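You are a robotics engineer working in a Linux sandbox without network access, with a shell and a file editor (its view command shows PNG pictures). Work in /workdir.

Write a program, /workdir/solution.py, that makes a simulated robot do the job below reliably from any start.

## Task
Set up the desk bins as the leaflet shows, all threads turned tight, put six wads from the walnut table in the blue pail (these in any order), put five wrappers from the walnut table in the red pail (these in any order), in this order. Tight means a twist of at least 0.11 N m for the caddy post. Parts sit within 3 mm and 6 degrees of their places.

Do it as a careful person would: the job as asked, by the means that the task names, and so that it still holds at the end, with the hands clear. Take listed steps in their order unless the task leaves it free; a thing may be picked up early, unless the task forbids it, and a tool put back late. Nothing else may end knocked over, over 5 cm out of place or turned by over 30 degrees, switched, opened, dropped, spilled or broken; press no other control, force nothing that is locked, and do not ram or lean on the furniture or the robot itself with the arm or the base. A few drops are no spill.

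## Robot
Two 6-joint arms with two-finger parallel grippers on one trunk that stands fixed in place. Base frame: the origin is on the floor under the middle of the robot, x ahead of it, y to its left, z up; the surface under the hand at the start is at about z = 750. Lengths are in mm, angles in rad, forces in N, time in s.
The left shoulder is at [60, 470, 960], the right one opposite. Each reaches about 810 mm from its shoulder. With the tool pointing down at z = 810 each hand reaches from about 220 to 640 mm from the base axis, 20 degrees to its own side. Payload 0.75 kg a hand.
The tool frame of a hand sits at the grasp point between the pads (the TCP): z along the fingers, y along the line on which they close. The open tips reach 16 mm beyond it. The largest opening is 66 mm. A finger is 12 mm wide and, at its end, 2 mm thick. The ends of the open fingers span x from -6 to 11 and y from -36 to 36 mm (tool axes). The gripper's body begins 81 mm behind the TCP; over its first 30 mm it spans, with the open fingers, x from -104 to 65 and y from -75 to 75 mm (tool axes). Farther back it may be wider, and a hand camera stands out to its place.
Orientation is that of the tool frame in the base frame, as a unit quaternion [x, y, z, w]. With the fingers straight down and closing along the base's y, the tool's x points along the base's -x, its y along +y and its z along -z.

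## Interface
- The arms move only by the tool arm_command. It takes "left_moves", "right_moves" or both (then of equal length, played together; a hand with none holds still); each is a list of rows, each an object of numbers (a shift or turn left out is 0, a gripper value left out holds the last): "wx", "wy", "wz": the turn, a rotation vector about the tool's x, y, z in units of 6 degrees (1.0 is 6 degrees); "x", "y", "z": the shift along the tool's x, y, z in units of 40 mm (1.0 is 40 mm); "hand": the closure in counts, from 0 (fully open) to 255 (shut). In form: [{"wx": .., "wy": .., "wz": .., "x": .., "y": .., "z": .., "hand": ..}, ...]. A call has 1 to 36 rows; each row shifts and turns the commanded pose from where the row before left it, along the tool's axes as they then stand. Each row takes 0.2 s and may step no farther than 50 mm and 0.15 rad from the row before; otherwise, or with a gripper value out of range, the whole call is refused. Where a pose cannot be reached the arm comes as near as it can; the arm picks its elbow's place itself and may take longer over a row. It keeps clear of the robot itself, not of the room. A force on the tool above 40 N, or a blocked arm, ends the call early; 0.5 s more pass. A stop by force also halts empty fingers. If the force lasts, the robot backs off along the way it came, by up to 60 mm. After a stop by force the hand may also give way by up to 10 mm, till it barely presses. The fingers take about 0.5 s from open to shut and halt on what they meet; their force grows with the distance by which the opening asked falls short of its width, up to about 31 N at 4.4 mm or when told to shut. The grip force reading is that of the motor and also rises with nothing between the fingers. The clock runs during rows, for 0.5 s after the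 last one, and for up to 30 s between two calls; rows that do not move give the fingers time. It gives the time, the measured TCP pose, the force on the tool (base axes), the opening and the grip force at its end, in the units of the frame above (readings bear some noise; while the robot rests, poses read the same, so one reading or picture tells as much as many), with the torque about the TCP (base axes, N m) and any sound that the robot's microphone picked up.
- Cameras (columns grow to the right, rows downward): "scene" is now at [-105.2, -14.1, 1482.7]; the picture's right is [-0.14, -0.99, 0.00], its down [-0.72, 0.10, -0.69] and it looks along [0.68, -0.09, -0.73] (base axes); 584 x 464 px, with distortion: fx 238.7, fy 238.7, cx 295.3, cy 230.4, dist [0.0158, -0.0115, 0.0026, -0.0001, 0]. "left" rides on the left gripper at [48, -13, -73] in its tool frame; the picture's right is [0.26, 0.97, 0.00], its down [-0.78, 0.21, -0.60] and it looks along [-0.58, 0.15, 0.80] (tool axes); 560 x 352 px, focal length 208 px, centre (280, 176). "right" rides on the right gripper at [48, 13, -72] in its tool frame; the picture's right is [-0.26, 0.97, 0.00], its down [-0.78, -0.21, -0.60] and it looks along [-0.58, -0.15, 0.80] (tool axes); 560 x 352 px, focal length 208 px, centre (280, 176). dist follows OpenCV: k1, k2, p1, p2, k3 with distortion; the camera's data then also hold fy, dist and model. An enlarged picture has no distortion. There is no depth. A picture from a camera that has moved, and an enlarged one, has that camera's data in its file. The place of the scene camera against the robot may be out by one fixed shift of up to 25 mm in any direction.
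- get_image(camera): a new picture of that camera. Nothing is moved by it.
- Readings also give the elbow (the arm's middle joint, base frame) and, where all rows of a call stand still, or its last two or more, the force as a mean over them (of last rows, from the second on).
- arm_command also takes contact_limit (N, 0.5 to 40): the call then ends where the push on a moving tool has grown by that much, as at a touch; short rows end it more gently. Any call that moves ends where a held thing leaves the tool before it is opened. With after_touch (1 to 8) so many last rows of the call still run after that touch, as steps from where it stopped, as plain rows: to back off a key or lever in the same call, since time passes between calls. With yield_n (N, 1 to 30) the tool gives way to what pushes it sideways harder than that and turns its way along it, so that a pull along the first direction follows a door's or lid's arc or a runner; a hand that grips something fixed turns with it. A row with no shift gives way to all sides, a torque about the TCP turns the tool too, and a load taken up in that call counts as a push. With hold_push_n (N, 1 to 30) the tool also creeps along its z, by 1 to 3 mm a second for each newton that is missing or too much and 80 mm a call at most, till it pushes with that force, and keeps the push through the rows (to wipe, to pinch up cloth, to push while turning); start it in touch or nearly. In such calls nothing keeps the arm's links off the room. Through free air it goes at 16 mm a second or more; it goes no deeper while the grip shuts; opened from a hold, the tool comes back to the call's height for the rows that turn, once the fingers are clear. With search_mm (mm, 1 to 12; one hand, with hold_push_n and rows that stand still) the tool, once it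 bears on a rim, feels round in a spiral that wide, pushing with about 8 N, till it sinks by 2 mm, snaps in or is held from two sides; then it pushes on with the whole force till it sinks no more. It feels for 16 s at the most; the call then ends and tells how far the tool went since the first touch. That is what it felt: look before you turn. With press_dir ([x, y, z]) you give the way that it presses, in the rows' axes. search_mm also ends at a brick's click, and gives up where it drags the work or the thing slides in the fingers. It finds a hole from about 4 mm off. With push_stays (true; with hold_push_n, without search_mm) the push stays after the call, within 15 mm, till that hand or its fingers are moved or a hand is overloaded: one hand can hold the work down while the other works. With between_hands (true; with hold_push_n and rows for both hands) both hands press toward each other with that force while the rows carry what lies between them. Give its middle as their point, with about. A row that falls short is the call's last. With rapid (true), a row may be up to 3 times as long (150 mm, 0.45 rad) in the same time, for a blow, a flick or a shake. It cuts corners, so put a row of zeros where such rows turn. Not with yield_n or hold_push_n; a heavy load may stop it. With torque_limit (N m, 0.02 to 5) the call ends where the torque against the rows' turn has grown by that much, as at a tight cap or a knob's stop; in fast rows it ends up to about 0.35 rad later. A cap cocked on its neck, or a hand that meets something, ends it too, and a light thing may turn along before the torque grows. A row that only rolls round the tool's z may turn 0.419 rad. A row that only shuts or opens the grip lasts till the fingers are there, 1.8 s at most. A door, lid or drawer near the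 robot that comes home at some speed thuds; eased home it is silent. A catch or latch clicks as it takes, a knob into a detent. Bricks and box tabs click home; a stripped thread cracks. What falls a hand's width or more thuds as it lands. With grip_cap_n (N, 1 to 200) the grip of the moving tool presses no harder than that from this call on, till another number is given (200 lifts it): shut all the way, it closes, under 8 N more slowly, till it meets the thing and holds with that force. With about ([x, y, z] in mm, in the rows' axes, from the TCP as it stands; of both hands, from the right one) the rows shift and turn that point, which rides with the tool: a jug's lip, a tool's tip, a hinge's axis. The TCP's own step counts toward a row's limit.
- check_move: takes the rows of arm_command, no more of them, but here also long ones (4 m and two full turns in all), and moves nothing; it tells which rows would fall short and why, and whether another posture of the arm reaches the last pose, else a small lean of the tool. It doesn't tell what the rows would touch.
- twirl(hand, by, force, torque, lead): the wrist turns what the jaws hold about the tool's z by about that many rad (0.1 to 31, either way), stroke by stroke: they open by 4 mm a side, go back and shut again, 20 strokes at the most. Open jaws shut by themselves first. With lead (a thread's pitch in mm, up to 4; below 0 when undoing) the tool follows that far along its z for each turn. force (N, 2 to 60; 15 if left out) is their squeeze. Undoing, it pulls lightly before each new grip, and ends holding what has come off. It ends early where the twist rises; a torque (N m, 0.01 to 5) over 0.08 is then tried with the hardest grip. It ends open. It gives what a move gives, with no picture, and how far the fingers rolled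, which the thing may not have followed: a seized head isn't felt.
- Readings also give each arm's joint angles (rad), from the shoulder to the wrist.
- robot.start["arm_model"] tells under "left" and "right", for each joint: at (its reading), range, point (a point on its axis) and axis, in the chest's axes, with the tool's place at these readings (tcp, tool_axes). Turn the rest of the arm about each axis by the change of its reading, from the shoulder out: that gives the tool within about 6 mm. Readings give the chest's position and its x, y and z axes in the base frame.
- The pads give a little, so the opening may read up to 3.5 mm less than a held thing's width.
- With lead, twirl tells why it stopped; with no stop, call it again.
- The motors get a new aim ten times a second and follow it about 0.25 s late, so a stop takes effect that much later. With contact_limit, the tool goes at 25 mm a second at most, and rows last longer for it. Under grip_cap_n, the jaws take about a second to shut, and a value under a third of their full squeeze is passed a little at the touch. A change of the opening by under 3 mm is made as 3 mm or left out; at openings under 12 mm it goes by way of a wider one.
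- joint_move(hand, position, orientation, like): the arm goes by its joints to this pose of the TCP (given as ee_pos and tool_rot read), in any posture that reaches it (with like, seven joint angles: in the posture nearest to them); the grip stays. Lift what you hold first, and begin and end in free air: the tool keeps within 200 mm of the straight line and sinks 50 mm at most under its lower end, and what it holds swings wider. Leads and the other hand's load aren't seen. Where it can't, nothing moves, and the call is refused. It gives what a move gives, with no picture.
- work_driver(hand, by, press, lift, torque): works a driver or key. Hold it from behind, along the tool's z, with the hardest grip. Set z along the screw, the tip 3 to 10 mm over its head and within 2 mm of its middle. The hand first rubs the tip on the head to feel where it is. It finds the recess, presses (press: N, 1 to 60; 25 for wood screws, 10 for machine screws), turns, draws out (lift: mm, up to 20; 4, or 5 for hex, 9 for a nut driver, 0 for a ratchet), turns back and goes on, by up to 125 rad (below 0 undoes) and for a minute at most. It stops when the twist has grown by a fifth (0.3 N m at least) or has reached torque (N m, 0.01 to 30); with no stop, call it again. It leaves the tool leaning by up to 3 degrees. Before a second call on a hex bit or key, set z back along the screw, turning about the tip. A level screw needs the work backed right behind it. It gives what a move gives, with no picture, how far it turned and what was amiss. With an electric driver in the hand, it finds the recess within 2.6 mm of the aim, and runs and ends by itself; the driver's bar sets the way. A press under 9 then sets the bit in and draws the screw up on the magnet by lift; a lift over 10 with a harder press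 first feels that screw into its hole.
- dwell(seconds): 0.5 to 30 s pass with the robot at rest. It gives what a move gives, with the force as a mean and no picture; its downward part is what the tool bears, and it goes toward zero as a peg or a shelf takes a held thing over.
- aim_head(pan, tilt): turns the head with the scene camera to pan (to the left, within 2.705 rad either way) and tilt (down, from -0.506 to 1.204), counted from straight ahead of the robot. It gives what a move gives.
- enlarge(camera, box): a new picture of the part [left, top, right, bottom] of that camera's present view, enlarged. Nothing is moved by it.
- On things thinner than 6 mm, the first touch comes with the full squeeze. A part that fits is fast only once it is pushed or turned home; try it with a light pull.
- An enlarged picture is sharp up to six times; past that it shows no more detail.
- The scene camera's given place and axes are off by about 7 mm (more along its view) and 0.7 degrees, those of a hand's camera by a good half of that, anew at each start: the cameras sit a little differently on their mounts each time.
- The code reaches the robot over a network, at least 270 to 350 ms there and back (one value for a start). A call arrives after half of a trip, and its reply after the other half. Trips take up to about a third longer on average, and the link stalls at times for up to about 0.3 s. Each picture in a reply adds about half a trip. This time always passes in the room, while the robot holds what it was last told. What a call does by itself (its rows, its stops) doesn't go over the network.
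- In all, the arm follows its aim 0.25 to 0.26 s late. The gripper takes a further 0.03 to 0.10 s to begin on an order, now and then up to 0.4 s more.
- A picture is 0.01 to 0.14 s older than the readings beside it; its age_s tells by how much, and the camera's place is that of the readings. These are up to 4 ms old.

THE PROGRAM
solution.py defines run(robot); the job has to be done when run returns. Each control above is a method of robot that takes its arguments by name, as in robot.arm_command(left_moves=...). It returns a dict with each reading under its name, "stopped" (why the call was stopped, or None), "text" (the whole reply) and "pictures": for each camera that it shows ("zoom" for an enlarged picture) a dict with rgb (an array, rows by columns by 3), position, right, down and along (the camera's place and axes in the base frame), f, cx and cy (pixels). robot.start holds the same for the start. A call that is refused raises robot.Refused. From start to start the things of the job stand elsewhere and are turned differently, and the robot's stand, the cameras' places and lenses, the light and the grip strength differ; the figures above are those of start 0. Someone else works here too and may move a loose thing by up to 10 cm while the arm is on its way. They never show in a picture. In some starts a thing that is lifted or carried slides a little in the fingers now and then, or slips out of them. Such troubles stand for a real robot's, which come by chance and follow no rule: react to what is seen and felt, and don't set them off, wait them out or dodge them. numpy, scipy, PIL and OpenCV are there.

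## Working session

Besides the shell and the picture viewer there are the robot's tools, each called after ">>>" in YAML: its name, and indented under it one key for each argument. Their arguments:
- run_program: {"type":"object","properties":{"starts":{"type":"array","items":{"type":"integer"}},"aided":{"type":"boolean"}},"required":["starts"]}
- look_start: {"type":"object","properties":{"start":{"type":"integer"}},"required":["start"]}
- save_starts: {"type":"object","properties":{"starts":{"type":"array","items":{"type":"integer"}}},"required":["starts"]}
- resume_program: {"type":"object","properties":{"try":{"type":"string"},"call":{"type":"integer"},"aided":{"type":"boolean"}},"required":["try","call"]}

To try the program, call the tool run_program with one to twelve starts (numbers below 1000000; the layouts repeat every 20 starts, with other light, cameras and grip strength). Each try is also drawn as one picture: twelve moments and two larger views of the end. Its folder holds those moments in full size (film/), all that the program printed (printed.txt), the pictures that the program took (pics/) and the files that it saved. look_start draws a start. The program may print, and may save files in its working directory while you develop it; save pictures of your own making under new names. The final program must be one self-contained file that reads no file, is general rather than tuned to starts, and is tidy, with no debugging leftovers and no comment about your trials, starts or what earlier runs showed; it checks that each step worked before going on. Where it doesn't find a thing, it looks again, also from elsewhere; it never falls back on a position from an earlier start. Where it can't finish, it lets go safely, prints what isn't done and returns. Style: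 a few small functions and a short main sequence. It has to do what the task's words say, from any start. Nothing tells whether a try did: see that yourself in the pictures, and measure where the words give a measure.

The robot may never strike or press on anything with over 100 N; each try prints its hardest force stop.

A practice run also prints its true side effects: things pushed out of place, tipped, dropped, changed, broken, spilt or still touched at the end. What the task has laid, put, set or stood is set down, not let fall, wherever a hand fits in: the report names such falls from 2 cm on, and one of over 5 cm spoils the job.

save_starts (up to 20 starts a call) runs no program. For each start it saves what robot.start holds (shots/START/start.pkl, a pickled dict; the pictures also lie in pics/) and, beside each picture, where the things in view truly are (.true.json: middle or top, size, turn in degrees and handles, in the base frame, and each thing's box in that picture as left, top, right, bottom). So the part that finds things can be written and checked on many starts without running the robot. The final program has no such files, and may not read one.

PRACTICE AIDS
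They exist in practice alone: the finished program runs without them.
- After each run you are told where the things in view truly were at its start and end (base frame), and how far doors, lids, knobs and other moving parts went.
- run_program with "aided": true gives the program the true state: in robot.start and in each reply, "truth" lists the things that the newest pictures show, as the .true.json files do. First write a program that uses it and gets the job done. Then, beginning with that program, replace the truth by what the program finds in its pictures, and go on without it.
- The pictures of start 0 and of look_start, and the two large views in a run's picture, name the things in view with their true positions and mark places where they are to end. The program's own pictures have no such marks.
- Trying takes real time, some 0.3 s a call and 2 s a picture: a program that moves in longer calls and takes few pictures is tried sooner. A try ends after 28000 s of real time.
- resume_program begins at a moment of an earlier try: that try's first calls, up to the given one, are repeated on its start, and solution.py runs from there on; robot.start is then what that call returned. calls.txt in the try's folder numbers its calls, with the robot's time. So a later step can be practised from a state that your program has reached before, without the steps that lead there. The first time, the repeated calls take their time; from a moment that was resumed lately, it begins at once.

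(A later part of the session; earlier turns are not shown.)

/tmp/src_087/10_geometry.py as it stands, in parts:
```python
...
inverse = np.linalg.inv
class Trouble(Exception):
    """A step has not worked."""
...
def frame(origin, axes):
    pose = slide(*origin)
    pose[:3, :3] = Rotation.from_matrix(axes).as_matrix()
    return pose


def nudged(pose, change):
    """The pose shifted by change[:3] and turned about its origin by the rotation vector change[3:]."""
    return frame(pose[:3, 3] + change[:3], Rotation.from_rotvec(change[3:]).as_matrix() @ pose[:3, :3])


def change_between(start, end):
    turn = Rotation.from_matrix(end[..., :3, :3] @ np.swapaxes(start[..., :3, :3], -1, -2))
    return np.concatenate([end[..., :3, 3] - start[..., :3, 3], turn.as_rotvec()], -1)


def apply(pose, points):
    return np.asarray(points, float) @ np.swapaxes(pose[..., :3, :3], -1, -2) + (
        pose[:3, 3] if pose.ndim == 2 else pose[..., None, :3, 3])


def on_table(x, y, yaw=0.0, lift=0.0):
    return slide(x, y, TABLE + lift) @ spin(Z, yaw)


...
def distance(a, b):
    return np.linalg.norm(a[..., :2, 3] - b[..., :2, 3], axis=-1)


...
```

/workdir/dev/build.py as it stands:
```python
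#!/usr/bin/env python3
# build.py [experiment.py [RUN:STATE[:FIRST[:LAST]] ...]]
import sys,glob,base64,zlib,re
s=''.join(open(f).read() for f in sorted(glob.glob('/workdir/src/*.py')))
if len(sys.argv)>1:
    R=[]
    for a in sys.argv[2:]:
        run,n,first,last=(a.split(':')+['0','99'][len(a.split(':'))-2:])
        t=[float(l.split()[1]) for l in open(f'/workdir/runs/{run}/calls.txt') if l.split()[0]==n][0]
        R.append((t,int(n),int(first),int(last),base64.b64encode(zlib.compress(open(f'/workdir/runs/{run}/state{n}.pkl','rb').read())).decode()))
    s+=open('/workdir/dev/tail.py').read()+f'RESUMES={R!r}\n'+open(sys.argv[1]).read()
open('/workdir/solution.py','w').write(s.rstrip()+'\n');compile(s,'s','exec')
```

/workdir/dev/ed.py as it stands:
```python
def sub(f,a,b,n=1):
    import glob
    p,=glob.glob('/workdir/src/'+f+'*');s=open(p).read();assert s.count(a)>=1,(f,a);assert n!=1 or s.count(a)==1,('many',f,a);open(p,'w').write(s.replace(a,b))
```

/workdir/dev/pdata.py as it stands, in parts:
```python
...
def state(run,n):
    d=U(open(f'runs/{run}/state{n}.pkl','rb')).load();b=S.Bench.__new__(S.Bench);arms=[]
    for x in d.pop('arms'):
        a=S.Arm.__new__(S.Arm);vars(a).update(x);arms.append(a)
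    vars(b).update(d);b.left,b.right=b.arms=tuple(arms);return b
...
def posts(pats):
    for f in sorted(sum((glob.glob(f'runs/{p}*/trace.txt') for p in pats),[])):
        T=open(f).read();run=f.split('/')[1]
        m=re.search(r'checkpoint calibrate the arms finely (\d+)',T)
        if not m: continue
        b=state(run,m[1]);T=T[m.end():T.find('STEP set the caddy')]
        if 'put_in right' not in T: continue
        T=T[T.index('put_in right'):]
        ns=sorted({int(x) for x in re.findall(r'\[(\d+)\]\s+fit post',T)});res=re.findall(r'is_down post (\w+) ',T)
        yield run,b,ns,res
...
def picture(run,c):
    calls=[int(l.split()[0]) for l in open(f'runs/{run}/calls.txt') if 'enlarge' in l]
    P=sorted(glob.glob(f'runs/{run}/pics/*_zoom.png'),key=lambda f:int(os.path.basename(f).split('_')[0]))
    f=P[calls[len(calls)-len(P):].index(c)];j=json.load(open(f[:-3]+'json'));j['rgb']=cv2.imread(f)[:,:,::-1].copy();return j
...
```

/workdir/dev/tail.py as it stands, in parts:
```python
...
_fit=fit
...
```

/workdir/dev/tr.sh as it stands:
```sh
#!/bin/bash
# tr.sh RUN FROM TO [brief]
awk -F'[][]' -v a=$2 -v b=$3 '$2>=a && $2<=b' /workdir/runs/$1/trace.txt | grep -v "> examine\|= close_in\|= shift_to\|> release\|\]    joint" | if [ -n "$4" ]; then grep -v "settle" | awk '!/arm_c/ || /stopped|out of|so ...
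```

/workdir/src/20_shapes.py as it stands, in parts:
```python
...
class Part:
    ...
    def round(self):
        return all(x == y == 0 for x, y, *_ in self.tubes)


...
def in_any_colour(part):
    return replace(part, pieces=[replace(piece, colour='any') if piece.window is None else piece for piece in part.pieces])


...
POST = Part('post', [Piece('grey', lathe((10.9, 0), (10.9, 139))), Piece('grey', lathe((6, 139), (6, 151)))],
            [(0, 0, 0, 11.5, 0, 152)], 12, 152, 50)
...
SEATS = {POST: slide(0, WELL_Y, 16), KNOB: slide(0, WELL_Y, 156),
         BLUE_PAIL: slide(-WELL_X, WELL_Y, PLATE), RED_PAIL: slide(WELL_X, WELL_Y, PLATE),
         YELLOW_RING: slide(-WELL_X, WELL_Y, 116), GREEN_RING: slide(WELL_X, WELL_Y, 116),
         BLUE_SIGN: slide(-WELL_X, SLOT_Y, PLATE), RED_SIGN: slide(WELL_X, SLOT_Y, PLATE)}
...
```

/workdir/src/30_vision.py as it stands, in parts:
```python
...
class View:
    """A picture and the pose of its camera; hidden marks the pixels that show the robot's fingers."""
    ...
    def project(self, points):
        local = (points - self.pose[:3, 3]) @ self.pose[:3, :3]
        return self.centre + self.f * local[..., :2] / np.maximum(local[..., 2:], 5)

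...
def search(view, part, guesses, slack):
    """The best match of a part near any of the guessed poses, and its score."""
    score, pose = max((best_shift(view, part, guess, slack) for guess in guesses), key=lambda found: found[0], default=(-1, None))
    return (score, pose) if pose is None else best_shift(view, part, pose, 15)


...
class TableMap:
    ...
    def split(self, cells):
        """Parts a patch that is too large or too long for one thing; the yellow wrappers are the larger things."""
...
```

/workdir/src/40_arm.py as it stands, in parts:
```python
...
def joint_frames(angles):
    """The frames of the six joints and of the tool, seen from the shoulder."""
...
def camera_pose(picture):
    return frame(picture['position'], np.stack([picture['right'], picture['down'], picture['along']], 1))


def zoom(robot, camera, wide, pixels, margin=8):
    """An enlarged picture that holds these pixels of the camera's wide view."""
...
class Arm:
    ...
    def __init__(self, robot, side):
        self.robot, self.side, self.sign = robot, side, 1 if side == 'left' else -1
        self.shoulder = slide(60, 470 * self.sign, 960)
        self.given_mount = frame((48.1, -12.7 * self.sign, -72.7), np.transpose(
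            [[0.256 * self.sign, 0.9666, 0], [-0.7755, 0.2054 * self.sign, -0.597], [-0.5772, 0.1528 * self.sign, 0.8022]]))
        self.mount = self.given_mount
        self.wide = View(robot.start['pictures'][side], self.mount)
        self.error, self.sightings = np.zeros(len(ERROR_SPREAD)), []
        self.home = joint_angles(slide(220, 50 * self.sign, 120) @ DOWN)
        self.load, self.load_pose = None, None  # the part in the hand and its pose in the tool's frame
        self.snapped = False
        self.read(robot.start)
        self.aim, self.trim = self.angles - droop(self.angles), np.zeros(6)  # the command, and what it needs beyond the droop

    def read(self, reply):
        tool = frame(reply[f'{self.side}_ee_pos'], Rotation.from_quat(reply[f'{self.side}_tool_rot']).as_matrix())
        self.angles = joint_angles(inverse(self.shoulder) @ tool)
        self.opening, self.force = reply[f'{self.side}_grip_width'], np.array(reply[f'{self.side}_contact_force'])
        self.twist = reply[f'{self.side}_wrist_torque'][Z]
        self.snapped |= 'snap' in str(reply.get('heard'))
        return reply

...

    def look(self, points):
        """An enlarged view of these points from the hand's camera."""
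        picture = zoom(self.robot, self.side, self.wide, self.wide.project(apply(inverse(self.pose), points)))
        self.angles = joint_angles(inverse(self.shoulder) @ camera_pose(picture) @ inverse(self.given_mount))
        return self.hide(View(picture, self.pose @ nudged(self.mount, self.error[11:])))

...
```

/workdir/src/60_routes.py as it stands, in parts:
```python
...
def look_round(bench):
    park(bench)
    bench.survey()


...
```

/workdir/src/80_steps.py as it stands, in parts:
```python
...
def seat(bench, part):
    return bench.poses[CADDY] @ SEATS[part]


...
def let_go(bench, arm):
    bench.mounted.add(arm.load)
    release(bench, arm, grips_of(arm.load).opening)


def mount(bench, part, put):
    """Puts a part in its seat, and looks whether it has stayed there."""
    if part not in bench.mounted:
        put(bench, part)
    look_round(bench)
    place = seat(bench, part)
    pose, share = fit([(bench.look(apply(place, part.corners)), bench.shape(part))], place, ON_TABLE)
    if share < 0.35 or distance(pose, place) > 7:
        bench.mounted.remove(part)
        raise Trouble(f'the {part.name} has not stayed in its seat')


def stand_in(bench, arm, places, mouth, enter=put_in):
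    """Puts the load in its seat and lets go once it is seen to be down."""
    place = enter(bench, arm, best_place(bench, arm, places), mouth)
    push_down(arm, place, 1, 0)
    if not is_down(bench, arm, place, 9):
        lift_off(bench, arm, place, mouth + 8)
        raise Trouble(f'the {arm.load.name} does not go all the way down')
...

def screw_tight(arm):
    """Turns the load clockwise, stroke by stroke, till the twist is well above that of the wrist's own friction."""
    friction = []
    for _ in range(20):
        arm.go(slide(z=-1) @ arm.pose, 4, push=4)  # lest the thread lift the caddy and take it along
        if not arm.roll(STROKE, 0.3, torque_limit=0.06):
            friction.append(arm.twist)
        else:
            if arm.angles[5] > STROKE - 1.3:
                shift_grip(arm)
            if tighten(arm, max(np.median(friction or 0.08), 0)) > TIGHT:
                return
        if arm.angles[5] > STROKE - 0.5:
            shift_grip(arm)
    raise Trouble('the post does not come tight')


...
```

```bash
cd /workdir && cat > /tmp/z5.py <<'E'
exec(open('/workdir/dev/pdata.py').read())
np.set_printoptions(precision=2,suppress=True)
GM={s:S.frame((48.1, -12.7 * sg, -72.7), np.transpose([[0.256 * sg, 0.9666, 0], [-0.7755, 0.2054 * sg, -0.597], [-0.5772, 0.1528 * sg, 0.8022]])) for s,sg in(('l',1),('r',-1))}
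def creep(run):
    T=open(f'runs/{run}/trace.txt').read()
    calls={int(l.split()[0]):l for l in open(f'runs/{run}/calls.txt')}
    Z=sorted(glob.glob(f'runs/{run}/pics/*_zoom.json'),key=lambda f:int(os.path.basename(f).split('_')[0]))
    E=[c for c in calls if 'enlarge' in calls[c]];J=dict(zip(E[len(E)-len(Z):],Z));out={'l':[],'r':[]}
    for m in re.finditer(r'\[(\d+)\]\s+arm_c (\w) n=(\d+)[^\n]*?p=\[([^\]]+)\]',T):
        c=int(m[1])+1
        if c in J:
            j=json.load(open(J[c]));t=S.camera_pose(j)@S.inverse(GM[m[2]]);p=t[:3,3]-np.array(m[4].split(),float)
            if np.linalg.norm(p)<30: out[m[2]].append(p@t[:3,:3])
    return out
R=[]
for run in sorted(sum((glob.glob(f'runs/{p}_*') for p in ('070','079','086','090','092','093','095')),[])):
    try:o=creep(run[5:])
    except Exception as e: continue
    for s in 'lr':
        if len(o[s])>8: P=np.array(o[s]);R.append((np.linalg.norm(P.mean(0)),run[5:],s,len(P),P.mean(0),P.std(0)))
R.sort(key=lambda r:-r[0])
print(len(R),np.mean([r[4] for r in R if r[2]=='l'],0),np.mean([r[4] for r in R if r[2]=='r'],0))
for r in R[:14]+R[40:44]: print('%.2f'%r[0],*r[1:])
E
python3 /tmp/z5.py; sed -n 1,84p src/40_arm.py | grep -n "ERROR_SPREAD\|def camera_pose" -A3; cat shots/195/pics/000_right.json | head -c 900
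```

```text
168 [ 0.23 -0.14  0.44] [ 0.2   0.15 -0.11]
3.52 095_start195 r 41 [-1.68 -0.51  3.05] [0.53 0.48 0.42]
1.60 095_start197 r 37 [1.34 0.45 0.75] [0.64 0.74 0.45]
1.05 079_start111 l 43 [ 0.52 -0.56  0.71] [0.98 0.82 0.41]
0.84 070_start77 l 125 [-0.09 -0.51  0.66] [0.81 0.75 0.44]
0.81 079_start106 l 49 [ 0.65 -0.41  0.23] [0.75 0.81 0.48]
0.80 092_start159 l 46 [ 0.04 -0.41  0.69] [0.88 0.87 0.33]
0.80 095_start203 l 52 [ 0.28 -0.23  0.71] [0.81 1.24 0.41]
0.79 090_start168 l 64 [ 0.32 -0.47  0.55] [0.85 1.01 0.47]
0.78 079_start117 l 54 [ 0.21 -0.42  0.62] [0.78 0.77 0.51]
0.77 090_start163 l 52 [ 0.1  -0.    0.76] [0.67 1.13 0.5 ]
0.75 092_start177 l 53 [ 0.38 -0.36  0.53] [0.76 0.8  0.7 ]
0.75 070_start69 l 54 [0.05 0.32 0.67] [0.58 0.76 0.37]
0.74 086_start146 l 44 [-0.09 -0.1   0.73] [0.77 0.88 0.37]
0.74 079_start101 l 55 [ 0.32 -0.38  0.54] [0.83 0.72 0.54]
0.61 086_start142 l 50 [ 0.18 -0.13  0.57] [0.85 0.81 0.38]
0.61 095_start193 l 54 [ 0.28 -0.05  0.54] [0.79 0.85 0.52]
0.61 095_start195 l 54 [0.18 0.11 0.58] [0.97 0.95 0.45]
0.61 086_start140 l 53 [0.03 0.05 0.61] [0.89 1.27 0.52]
11:ERROR_SPREAD = np.r_[np.array([0.7, 0.7, 0.9, 2.5, 2.5, 3.5]) * DEG,  # offsets of the joints
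12-                     12, 12, 10, 0.5 * DEG, 0.5 * DEG,  # place of the shoulder
13-                     0.4, 0.4, 0.8, 0.2 * DEG, 0.2 * DEG, 0.2 * DEG]  # place of the camera
14-FINGER = np.array([(16, -3.5, 8, 0, 2), (-20, -14, 16, 3, 18), (-47, -26, 26, 5, 28), (-80, -26, 26, 5, 28)])  # z, xs, ys
--
76:def camera_pose(picture):
77-    return frame(picture['position'], np.stack([picture['right'], picture['down'], picture['along']], 1))
78-
79-
{"position": [234.4, -59.0, 1124.6], "right": [0.2526, 0.9674, -0.0155], "down": [0.7805, -0.1943, 0.5942], "along": [0.5718, -0.1622, -0.8042], "f": 208.5, "cx": 280.0, "cy": 176.0, "age_s": 0.032}
```

```bash
cd /workdir && W=150 dev/tr.sh 095_start195 488 606 | grep -v "enlar\|trim\|fit caddy\|fit post\|settle\|weigh" | awk 'NR<75 || NR>118' | cut -c1-170; echo ....; W=170 dev/tr.sh 095_start195 1024 1031 | grep -v "fit" | head -40; tail -12 runs/095_start195/trace.txt | cut -c1-170
```

```text
[488] arm_c r n=10 {'torque_limit': 0.08} p=[362.5 -6.7 859.3] F=[-2.5 -4.3 -1. ] w=20.6 T=0.02 t=918.0 stopped in row 7 (right hand): the torque grew
[489] arm_c r n=6 p=[363.4 -6.1 859.5] F=[2.2 3.4 0.6] w=20.6 T=0.01 t=920.1
[490] arm_c r n=5 p=[363.3 -6.3 872.2] F=[ 0.4 0.9 -3.8] w=20.6 T=-0.01 t=922.0
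[490] ## trouble screw_post : the post jams on its stud
[490] checkpoint trouble 490
[490] > recover
[491] arm_c r n=1 p=[363.4 -6.2 872.7] F=[ 1.9 1.7 -3. ] w=20.6 T=-0.02 t=923.0
[492] arm_c r n=26 p=[ 278.2 -522.1 1081.3] F=[ 3.5 -1.1 0.8] w=20.6 T=0.02 t=929.1
[496] > pick_for post . right a(12, 4, 4)
[496] > put_in right <[369. 2.7 766. ] y44.9 t0.0> 10.50
[497] arm_c r n=28 p=[359.7 -2.2 878.3] F=[-0.4 0.8 1.8] w=20.6 T=0.0 t=938.3
[502] arm_c r n=2 p=[354.5 -2.9 867.5] F=[ 3.8 6.1 -1.6] w=20.6 T=-0.01 t=943.2
[503] arm_c r n=11 p=[354.8 -1.3 871.7] F=[2.2 2.2 0.6] w=20.6 T=-0.02 t=946.2
[504] arm_c r n=11 p=[355.4 -2.9 871.4] F=[-1.6 -1.6 -0.8] w=20.6 T=-0.03 t=949.2
[505] arm_c r n=6 p=[357.1 -1.8 863.6] F=[ 0.9 1.5 10.1] w=20.6 T=-0.06 t=951.2
[506] arm_c r n=1 p=[357.3 -1.6 863.6] F=[-0.8 -0.8 10.1] w=20.6 T=-0.01 t=952.3
[506] is_down post True 8.9<9.0 [ 2.4 2.1 8.7 0.5 -0.4 0.4] w 20.6
[506] = put_in right <[369. 2.7 766. ] y44.9 t0.0> 10.50 -> <[369.7 0.2 766. ] y44.9 t0.0> 1.8s
[507] arm_c r n=4 p=[363.4 -2.2 863.5] F=[-1.6 -2.7 6.2] w=20.6 T=-0.01 t=954.0
[508] arm_c r n=11 {'torque_limit': 0.08} p=[348.5 1.8 855.6] F=[2.3 3.3 0.3] w=20.6 T=0.0 t=956.9 stopped in row 11 (right hand): the torque grew by 
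[509] arm_c r n=10 p=[349.7 1.2 856.4] F=[ 0.7 -0.4 0. ] w=20.6 T=0.02 t=959.8
[510] arm_c r n=6 p=[349.1 -0. 870. ] F=[ 1. 0.8 -4.5] w=20.6 T=-0.01 t=961.9
[510] ## trouble screw_post : the post jams on its stud
[510] checkpoint trouble 510
[510] > recover
[511] arm_c r n=1 p=[349.2 0.2 870.7] F=[ 0.9 0.9 -2.4] w=20.6 T=-0.03 t=963.0
[512] arm_c r n=30 p=[ 279.3 -523.9 1081. ] F=[ 3.3 -1.3 1. ] w=20.6 T=-0.01 t=969.9
[516] > pick_for post . right a(12, 4, 4)
[516] > put_in right <[368.9 2.7 766. ] y44.9 t0.0> 10.50
[517] arm_c r n=28 p=[354.6 -0.2 880.5] F=[0.9 0.3 1.2] w=20.6 T=0.0 t=979.2
[522] arm_c r n=3 p=[352.3 -0.3 863.4] F=[ 2.5 5.9 -0.3] w=20.6 T=0.01 t=984.3
[523] arm_c r n=11 p=[352.5 -2.2 863.9] F=[-1.8 -2.1 -1.7] w=20.6 T=0.03 t=987.3
[524] arm_c r n=11 p=[353.3 -1. 865.2] F=[-2.8 -2.8 -2.1] w=20.6 T=0.05 t=990.4
[525] arm_c r n=11 p=[355.5 1.9 868.1] F=[ 0.9 3.7 -1.3] w=20.6 T=-0.02 t=993.6
[526] arm_c r n=6 p=[356.6 2. 863.5] F=[-0.7 2. 8.8] w=20.6 T=-0.04 t=995.6
[527] arm_c r n=3 p=[357.2 2. 863.3] F=[-0.9 0.1 10.1] w=20.6 T=0.0 t=997.1
[527] is_down post False 12.5<9.0 [ 2. 4.7 12.2 1.1 -0.7 -0. ] w 20.6
[528] arm_c r n=6 p=[359.5 -3.4 865.2] F=[ 0.1 0.3 -3.3] w=20.6 T=0.05 t=999.2
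[529] arm_c r n=3 p=[360.4 -5.3 876.3] F=[ 1.1 0.5 -3.4] w=20.6 T=-0.01 t=1000.8
[534] arm_c r n=2 p=[356.8 -2.9 868.2] F=[ 1.8 6.1 -0.7] w=20.6 T=-0.02 t=1005.7
[535] arm_c r n=11 p=[357.4 -3.9 869.6] F=[-2.1 -1.5 -1.2] w=20.6 T=0.02 t=1008.7
[536] arm_c r n=11 p=[358. -2.7 871.4] F=[-3.8 -5.2 -1.8] w=20.6 T=0.01 t=1011.8
[537] arm_c r n=11 p=[357.6 -0.1 868.2] F=[ 0.3 2.7 -0.2] w=20.6 T=-0.01 t=1014.9
[538] arm_c r n=6 p=[358.4 0. 862.6] F=[0.8 0.4 9.3] w=20.6 T=-0.02 t=1016.9
[539] arm_c r n=3 p=[358.9 0.2 862.6] F=[-0.9 -2.5 8.3] w=20.6 T=0.04 t=1018.3
[539] is_down post False 11.5<9.0 [ 2.6 -0.1 11.3 0.9 -0.6 -0.2] w 20.6
[540] arm_c r n=6 p=[355.6 -2.5 863. ] F=[ 0.4 1. -3.6] w=20.6 T=0.01 t=1020.4
[541] arm_c r n=4 p=[356.3 -3.1 873.5] F=[-0.6 0. -3. ] w=20.6 T=0.05 t=1022.0
[546] arm_c r n=2 p=[353. -2.5 872.8] F=[ 2.7 7. -2.2] w=20.6 T=-0.03 t=1027.0
[547] arm_c r n=11 p=[353.1 -3.8 875.1] F=[-0.2 -1.7 -0.7] w=20.6 T=-0.04 t=1030.1
[548] arm_c r n=11 p=[353.2 -1.9 876.2] F=[-1.5 -1.7 -1.4] w=20.6 T=-0.01 t=1033.2
[549] arm_c r n=11 p=[352.5 -0.5 875.5] F=[-0.8 -1.5 -1.8] w=20.6 T=0.02 t=1036.2
[550] arm_c r n=6 p=[352.7 -0.4 865.3] F=[0.7 1. 1. ] w=20.6 T=-0.05 t=1038.2
[551] arm_c r n=1 p=[352.3 -0.9 864.6] F=[1.2 0.8 0.8] w=20.6 T=0.0 t=1039.3
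[551] is_down post True 5.1<9.0 [-2.9 -2.4 5.1 0.1 -0. -0. ] w 20.6
[551] = put_in right <[368.9 2.7 766. ] y44.9 t0.0> 10.50 -> <[367.2 4.8 766. ] y44.8 t0.0> 5.2s
[552] arm_c r n=4 p=[353.6 -4. 855.4] F=[-4.2 -5.9 0. ] w=20.6 T=-0.01 t=1040.9
[553] arm_c r n=11 {'torque_limit': 0.08} p=[349.6 -3. 854.4] F=[-3.2 -4.4 -0.6] w=20.6 T=0.04 t=1044.4
[553] > screw_tight right
[554] arm_c r n=3 p=[349.7 -2.3 852.5] F=[1.4 2. 7.6] w=20.6 T=0.04 t=1045.8
[555] arm_c r n=11 {'torque_limit': 0.06} p=[347.5 -1.7 852.5] F=[-1.2 -2.6 -1. ] w=20.6 T=-0.01 t=1047.0 stopped in row 2 (right hand): the torque gr
[555] > tighten right 0.08
[556] arm_c r n=5 p=[347.7 -1.8 852. ] F=[ 0.8 0.7 15.7] w=20.6 T=0.0 t=1049.0
[557] arm_c r n=3 p=[347.4 -1.6 852.1] F=[-0.7 -1.3 14.6] w=20.6 T=0.05 t=1050.5
[558] arm_c r n=3 p=[346.4 -1.1 851.8] F=[-1.2 -0.2 16.7] w=20.6 T=0.05 t=1052.0
[559] arm_c r n=3 p=[345.3 -0.6 851.9] F=[-0.2 2.2 15.7] w=20.6 T=0.09 t=1053.5
[560] arm_c r n=3 p=[344.3 -0.1 851.9] F=[-1.7 -0.1 15.1] w=20.6 T=0.08 t=1054.9
[561] arm_c r n=3 p=[343.4 0.5 851.8] F=[-0.4 0.3 15.6] w=20.6 T=0.15 t=1056.3
[562] arm_c r n=2 p=[342.5 1. 851.8] F=[-1.9 -1. 14. ] w=20.6 T=0.14 t=1057.6
[563] arm_c r n=2 p=[341.4 1.8 851.7] F=[-1.6 1.8 14.5] w=20.6 T=0.1 t=1058.9
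[564] arm_c r n=2 p=[340.5 2.5 851.6] F=[-1.2 2.4 15.8] w=20.6 T=0.11 t=1060.1
[565] arm_c r n=2 p=[339.8 3. 851.5] F=[-4.5 -2.3 11.2] w=20.6 T=0.15 t=1061.3
[566] arm_c r n=2 p=[338.5 3.6 851.4] F=[-2.8 0.6 10.8] w=20.6 T=0.1 t=1062.6
[567] arm_c r n=2 p=[337.3 4.2 851.3] F=[-5.2 -2.4 10.5] w=20.6 T=0.19 t=1063.8
....
[1024] arm_c l n=6 p=[359.1 5.2 905.3] F=[-1.7 3.7 -0.4] w=35.3 T=0.01 t=1974.4
[1025] arm_c l n=12 p=[356.5 9.2 884.9] F=[ 0.4 0.5 -2.1] w=35.3 T=0.04 t=1977.7
[1026] arm_c l n=20 p=[354.4 10.7 873.4] F=[ 1. -1.8 -2.6] w=35.3 T=0.01 t=1982.6
[1027] arm_c l n=24 p=[352.4 13.5 864.9] F=[ 0.1 -0.4 -3. ] w=35.3 T=-0.02 t=1988.2
[1027] weigh [-0.26, 0.45] -> [-1.24, 0.54]
[1028] arm_c l n=1 p=[352.5 13.1 865.6] F=[ 1.6 -3.6 -2. ] w=35.3 T=-0.02 t=1989.2
[1028] = snap_home left <[364.2 -0.3 926.9] y-14.2 t20.5> -> False 0.0s
[1029] arm_c l n=15 p=[365.9 -0.1 947.4] F=[ 1.8 -3.6 -1.5] w=35.0 T=0.04 t=1993.1
[1030] arm_c l n=2 p=[366.2 0.7 956.2] F=[ 0.8 -1.3 -1.6] w=35.0 T=-0.03 t=1994.3
[1030] ## trouble mount knob . : the knob does not snap home
[1030] checkpoint trouble 1030
[1030] ## FAILED attempt Trouble(Trouble('the knob does not snap home'))
[1030] checkpoint failed 1030
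[1025]    arm_c l n=12  p=[356.5   9.2 884.9] F=[ 0.4  0.5 -2.1] w=35.3 T=0.04 t=1977.7
[1026]    arm_c l n=20  p=[354.4  10.7 873.4] F=[ 1.  -1.8 -2.6] w=35.3 T=0.01 t=1982.6
[1027]    arm_c l n=24  p=[352.4  13.5 864.9] F=[ 0.1 -0.4 -3. ] w=35.3 T=-0.02 t=1988.2
[1027]   weigh [-0.26, 0.45] -> [-1.24, 0.54]
[1028]    arm_c l n=1  p=[352.5  13.1 865.6] F=[ 1.6 -3.6 -2. ] w=35.3 T=-0.02 t=1989.2
[1028] = snap_home left <[364.2  -0.3 926.9] y-14.2 t20.5> -> False 0.0s
[1029]    arm_c l n=15  p=[365.9  -0.1 947.4] F=[ 1.8 -3.6 -1.5] w=35.0 T=0.04 t=1993.1
[1030]    arm_c l n=2  p=[366.2   0.7 956.2] F=[ 0.8 -1.3 -1.6] w=35.0 T=-0.03 t=1994.3
[1030] ## trouble mount knob . : the knob does not snap home
[1030] checkpoint trouble 1030
[1030] ## FAILED attempt Trouble(Trouble('the knob does not snap home'))
[1030] checkpoint failed 1030
```

```bash
cd /workdir && sed -n 1,60p src/75_caddy.py | grep -n "def fetch_caddy" -A22; grep -n "def fetch_caddy" -A24 src/75_caddy.py; grep -n "def look_round" -A8 src/60_routes.py; cat > /tmp/z6.py <<'E'
exec(open('/workdir/dev/pdata.py').read())
np.set_printoptions(precision=1,suppress=True)
R=[]
for f in sorted(sum((glob.glob(f'runs/{p}*/trace.txt') for p in ('079','086','090','092','093','095')),[])):
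    run=f.split('/')[1];T=open(f).read()
    m=re.search(r'checkpoint screw the post tight (\d+)',T)
    if not m: continue
    b=state(run,m[1]);T=T[m.end():]
    c=re.search(r'\[(\d+)\]\s+fit caddy <\[([^\]]+)\] y(\S+)',T);p=np.array(c[2].split(),float)
    v=S.View(picture(run,int(c[1])),b.wide['pose']);place=S.on_table(*p[:2],float(c[3])*S.DEG)@S.SEATS[S.POST]
    o=[]
    for part in (S.replace(S.POST,sunk=14),S.in_any_colour(S.replace(S.POST,sunk=14))):
        pose,share=S._fit([(v,part)],place,S.ON_TABLE);o+=[round(share,2),round(S.distance(pose,place),1)]
    R.append((o,run))
for r in sorted(R)[:14]: print(r)
print(sorted(R,key=lambda r:-r[0][1])[:4]);print(sorted(R,key=lambda r:r[0][2])[:6]);print(sorted(R,key=lambda r:-r[0][3])[:4],len(R))
E
python3 /tmp/z6.py
```

```text
84:def fetch_caddy(bench, slack):
85-    for _ in range(8):
86-        look_round(bench)
87-        off = abs(change_between(bench.poses[CADDY], workplace(bench)))
88-        if (off < slack * np.array([7, 12, 1, 1, 1, 5 * DEG])).all() and room_for_signs(bench, bench.poses[CADDY]) > 0:
89-            return
90-        clear_lane(bench)
91-        drag_once(bench)
92-    raise Trouble('the caddy does not come to its place')
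93-
94-
111:def look_round(bench):
112-    park(bench)
113-    bench.survey()
114-
115-
116-def views_onto(bench, arm, place, most_slant, ranges, margin):
117-    """Joint angles, drawn at random, that show this place to the hand's camera."""
118-    bearing, slant, roll, away = bench.chance.uniform(
119-        (-np.pi, 0, -np.pi, ranges[0]), (np.pi, most_slant, np.pi, ranges[1]), (2500, 4)).T
([np.float64(0.0), np.float64(0.0), np.float64(0.03), np.float64(11.3)], '095_start195')
([np.float64(0.23), np.float64(9.4), np.float64(0.23), np.float64(1.8)], '090_start159')
([np.float64(0.52), np.float64(2.2), np.float64(0.9), np.float64(2.2)], '092_start172')
([np.float64(0.54), np.float64(1.5), np.float64(0.81), np.float64(1.8)], '090_start158')
([np.float64(0.57), np.float64(1.5), np.float64(0.84), np.float64(1.6)], '092_start174')
([np.float64(0.57), np.float64(1.6), np.float64(0.64), np.float64(1.9)], '092_start176')
([np.float64(0.59), np.float64(1.4), np.float64(0.94), np.float64(1.5)], '093_start182')
([np.float64(0.59), np.float64(1.7), np.float64(0.96), np.float64(1.8)], '079_start103')
([np.float64(0.61), np.float64(1.4), np.float64(1.0), np.float64(1.5)], '090_start168')
([np.float64(0.62), np.float64(1.1), np.float64(0.99), np.float64(1.2)], '093_start184')
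([np.float64(0.62), np.float64(1.9), np.float64(0.94), np.float64(1.9)], '079_start99')
([np.float64(0.63), np.float64(1.2), np.float64(0.94), np.float64(1.1)], '079_start117')
([np.float64(0.63), np.float64(1.5), np.float64(1.0), np.float64(1.5)], '093_start189')
([np.float64(0.63), np.float64(1.7), np.float64(0.97), np.float64(1.7)], '086_start139')
[([np.float64(0.23), np.float64(9.4), np.float64(0.23), np.float64(1.8)], '090_start159'), ([np.float64(0.99), np.float64(7.1), np.float64(0.49), np.float64(8.4)], '079_start100'), ([np.float64(0.65), np.float64(2.4), np.float64(0.93), np.float64(2.4)], '093_start183'), ([np.float64(0.8), np.float64(2.2), np.float64(0.96), np.float64(2.2)], '086_start143')]
[([np.float64(0.0), np.float64(0.0), np.float64(0.03), np.float64(11.3)], '095_start195'), ([np.float64(0.23), np.float64(9.4), np.float64(0.23), np.float64(1.8)], '090_start159'), ([np.float64(0.99), np.float64(7.1), np.float64(0.49), np.float64(8.4)], '079_start100'), ([np.float64(0.71), np.float64(1.0), np.float64(0.64), np.float64(1.2)], '090_start165'), ([np.float64(0.57), np.float64(1.6), np.float64(0.64), np.float64(1.9)], '092_start176'), ([np.float64(0.74), np.float64(1.7), np.float64(0.77), np.float64(1.8)], '092_start170')]
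[([np.float64(0.0), np.float64(0.0), np.float64(0.03), np.float64(11.3)], '095_start195'), ([np.float64(0.99), np.float64(7.1), np.float64(0.49), np.float64(8.4)], '079_start100'), ([np.float64(0.65), np.float64(2.4), np.float64(0.93), np.float64(2.4)], '093_start183'), ([np.float64(0.8), np.float64(2.2), np.float64(0.96), np.float64(2.2)], '086_start143')] 72
```

```bash
cd /workdir && python3 - <<'E'
exec(open('dev/ed.py').read())
sub('80','''def mount(bench, part, put):
    """Puts a part in its seat, and looks whether it has stayed there."""
    if part not in bench.mounted:
        put(bench, part)
    look_round(bench)
''','''def check_seat(bench, part):
    """Takes the hands aside and looks whether a part has stayed in its seat."""
    look_round(bench)
''')
sub('80','''        raise Trouble(f'the {part.name} has not stayed in its seat')

''','''        raise Trouble(f'the {part.name} has not stayed in its seat')


def mount(bench, part, put):
    if part not in bench.mounted:
        put(bench, part)
    check_seat(bench, part)

''')
sub('80','''    screw_tight(arm)
    let_go(bench, arm)
''','''    screw_tight(arm)
    let_go(bench, arm)
    check_seat(bench, POST)
''')
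sub('40','''        self.given_mount = frame((48.1, -12.7 * self.sign, -72.7), np.transpose(
            [[0.256 * self.sign, 0.9666, 0], [-0.7755, 0.2054 * self.sign, -0.597], [-0.5772, 0.1528 * self.sign, 0.8022]]))
        self.mount = self.given_mount
        self.wide = View(robot.start['pictures'][side], self.mount)
''','')
sub('40','''  # the command, and what it needs beyond the droop
''','''  # the command, and what it needs beyond the droop
        self.mount = self.given_mount = self.mount_in(robot.start['pictures'][side])
        self.wide, self.looks = View(robot.start['pictures'][side], self.mount), 1
''')
sub('40','''    def look(self, points):
        """An enlarged view of these points from the hand's camera."""
        picture = zoom(self.robot, self.side, self.wide, self.wide.project(apply(inverse(self.pose), points)))
''','''    def mount_in(self, picture):
        """The camera's pose in the tool's frame, by this picture and the last reading."""
        return inverse(self.shoulder @ joint_frames(self.angles)[-1]) @ camera_pose(picture)

    def look(self, points):
        """An enlarged view of these points from the hand's camera, whose pose gives the angles without the readings' noise."""
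        picture = zoom(self.robot, self.side, self.wide, self.wide.project(apply(inverse(self.pose), points)))
        self.looks += 1
        self.given_mount = nudged(self.given_mount, change_between(self.given_mount, self.mount_in(picture)) / self.looks)
''')
E
sed -n 86,104p src/40_arm.py; grep -n "def nudged" -A8 src/10_geometry.py;  grep -n "def change_between" -A8 src/10_geometry.py; grep -n "def joint_angles" -A22 src/40_arm.py; cat dev/whole.py | head -70; grep -n "bin_strays" -B12 runs/095_start196/trace.txt | grep "examine\|close_in\|trouble\|look_down" | head -20
```

```text
    return robot.enlarge(camera=camera, box=[*map(float, corner), *map(float, corner + extent)])['pictures']['zoom']


class Arm:
    """Moves an arm to true poses, making up for its calibrated errors and for the friction in its joints."""

    def __init__(self, robot, side):
        self.robot, self.side, self.sign = robot, side, 1 if side == 'left' else -1
        self.shoulder = slide(60, 470 * self.sign, 960)
        self.error, self.sightings = np.zeros(len(ERROR_SPREAD)), []
        self.home = joint_angles(slide(220, 50 * self.sign, 120) @ DOWN)
        self.load, self.load_pose = None, None  # the part in the hand and its pose in the tool's frame
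        self.snapped = False
        self.read(robot.start)
        self.aim, self.trim = self.angles - droop(self.angles), np.zeros(6)  # the command, and what it needs beyond the droop
        self.mount = self.given_mount = self.mount_in(robot.start['pictures'][side])
        self.wide, self.looks = View(robot.start['pictures'][side], self.mount), 1

    def read(self, reply):
59:def nudged(pose, change):
60-    """The pose shifted by change[:3] and turned about its origin by the rotation vector change[3:]."""
61-    return frame(pose[:3, 3] + change[:3], Rotation.from_rotvec(change[3:]).as_matrix() @ pose[:3, :3])
62-
63-
64-def change_between(start, end):
65-    turn = Rotation.from_matrix(end[..., :3, :3] @ np.swapaxes(start[..., :3, :3], -1, -2))
66-    return np.concatenate([end[..., :3, 3] - start[..., :3, 3], turn.as_rotvec()], -1)
67-
64:def change_between(start, end):
65-    turn = Rotation.from_matrix(end[..., :3, :3] @ np.swapaxes(start[..., :3, :3], -1, -2))
66-    return np.concatenate([end[..., :3, 3] - start[..., :3, 3], turn.as_rotvec()], -1)
67-
68-
69-def apply(pose, points):
70-    return np.asarray(points, float) @ np.swapaxes(pose[..., :3, :3], -1, -2) + (
71-        pose[:3, 3] if pose.ndim == 2 else pose[..., None, :3, 3])
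72-
28:def joint_angles(tool, least_bend=0.0):
29-    """The angles that give the tool this pose, seen from the shoulder; a stretched arm where it is too far."""
30-    x, y, z = np.moveaxis(tool[..., :3, 3] - HAND * tool[..., :3, 2], -1, 0)
31-    bend = np.arccos(np.clip((x * x + y * y + z * z - UPPER_ARM ** 2 - FOREARM ** 2) / (2 * UPPER_ARM * FOREARM), -1, 1))
32-    swing, bend = np.arctan2(y, x), np.maximum(bend, least_bend)
33-    lift = np.arctan2(np.hypot(x, y), z) - np.arctan2(FOREARM * np.sin(bend), UPPER_ARM + FOREARM * np.cos(bend))
34-    wrist = spin(Y, -lift - bend) @ spin(Z, -swing) @ tool
35-    return np.stack([swing, lift, bend, np.arctan2(wrist[..., 1, 2], wrist[..., 0, 2]),
36-                     np.arccos(np.clip(wrist[..., 2, 2], -1, 1)), np.arctan2(wrist[..., 2, 1], -wrist[..., 2, 0])], -1)
37-
38-
39-def droop(angles):
40-    """How far the arm's weight pulls each joint from its command."""
41-    outreach = np.linalg.norm(joint_frames(angles)[-1][..., :2, 3], axis=-1)
42-    return (np.array([0, 0.1, 0.35, 0, 0, 0]) + np.multiply.outer(outreach, [0, 0.0019, 0, 0, 0, 0])) * DEG
43-
44-
45-def leeway(angles):
46-    """How far the joints are from the nearest end of their ranges."""
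47-    return np.minimum(angles - LOWEST, HIGHEST - angles).min(-1)
48-
49-
50-def paced(aims, speed):
def run(robot):
  try:
    b=begin(robot);steps(b,FIRST,LAST);park(b);b.look(apply(b.poses[CADDY],b.shape(CADDY).corners));say('DONE')
  except SystemExit: pass
1162-[775] > look_down_on <[520.   0. 750.] y0.0 t0.0>
1164-[777] > close_in right wad . <[ 0.   0.  19.9] y-165.0 t40.0>
1168-[780] > examine right wad
1169-[781] ! examine the wad is no longer where it was
1170-[781] ! close_in the wad is no longer where it was
1172:[781] ## trouble bin_strays wad blue pail : the wad is no longer where it was
1180-[791] > look_down_on <[520.   0. 750.] y0.0 t0.0>
1182-[793] > close_in left wad . <[-5.   0.  18.9] y-105.0 t50.0>
1184-[794] > examine left wad
1185-[795] ! examine the wad is no longer where it was
1186-[795] ! close_in the wad is no longer where it was
1188:[795] ## trouble bin_strays wad blue pail : the wad is no longer where it was
1196-[805] > look_down_on <[520.   0. 750.] y0.0 t0.0>
1198-[807] > close_in left wad . <[ 5.   0.  18.9] y-30.0 t50.0>
1200-[808] > examine left wad
1201-[809] ! examine the wad is no longer where it was
1202-[809] ! close_in the wad is no longer where it was
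1204:[809] ## trouble bin_strays wad blue pail : the wad is no longer where it was
1212-[819] > look_down_on <[520.   0. 750.] y0.0 t0.0>
1214-[821] > close_in left wad . <[ 5.   0.  18.9] y0.0 t50.0>
```

```bash
cd /workdir && python3 dev/build.py dev/whole.py && python3 -m py_compile solution.py && wc -l solution.py && grep -n "given_mount\|mount_in\|self.looks" src/*.py && python3 dev/tables.py 095
```

```text
2343 solution.py
src/40_arm.py:101:        self.mount = self.given_mount = self.mount_in(robot.start['pictures'][side])
src/40_arm.py:102:        self.wide, self.looks = View(robot.start['pictures'][side], self.mount), 1
src/40_arm.py:233:    def mount_in(self, picture):
src/40_arm.py:240:        self.looks += 1
src/40_arm.py:241:        self.given_mount = nudged(self.given_mount, change_between(self.given_mount, self.mount_in(picture)) / self.looks)
src/40_arm.py:242:        self.angles = joint_angles(inverse(self.shoulder) @ camera_pose(picture) @ inverse(self.given_mount))
src/40_arm.py:251:            sights.append((View(picture, self.given_mount), self.opening))
src/40_arm.py:252:        self.mount = fit_mount(sights, self.given_mount)
```

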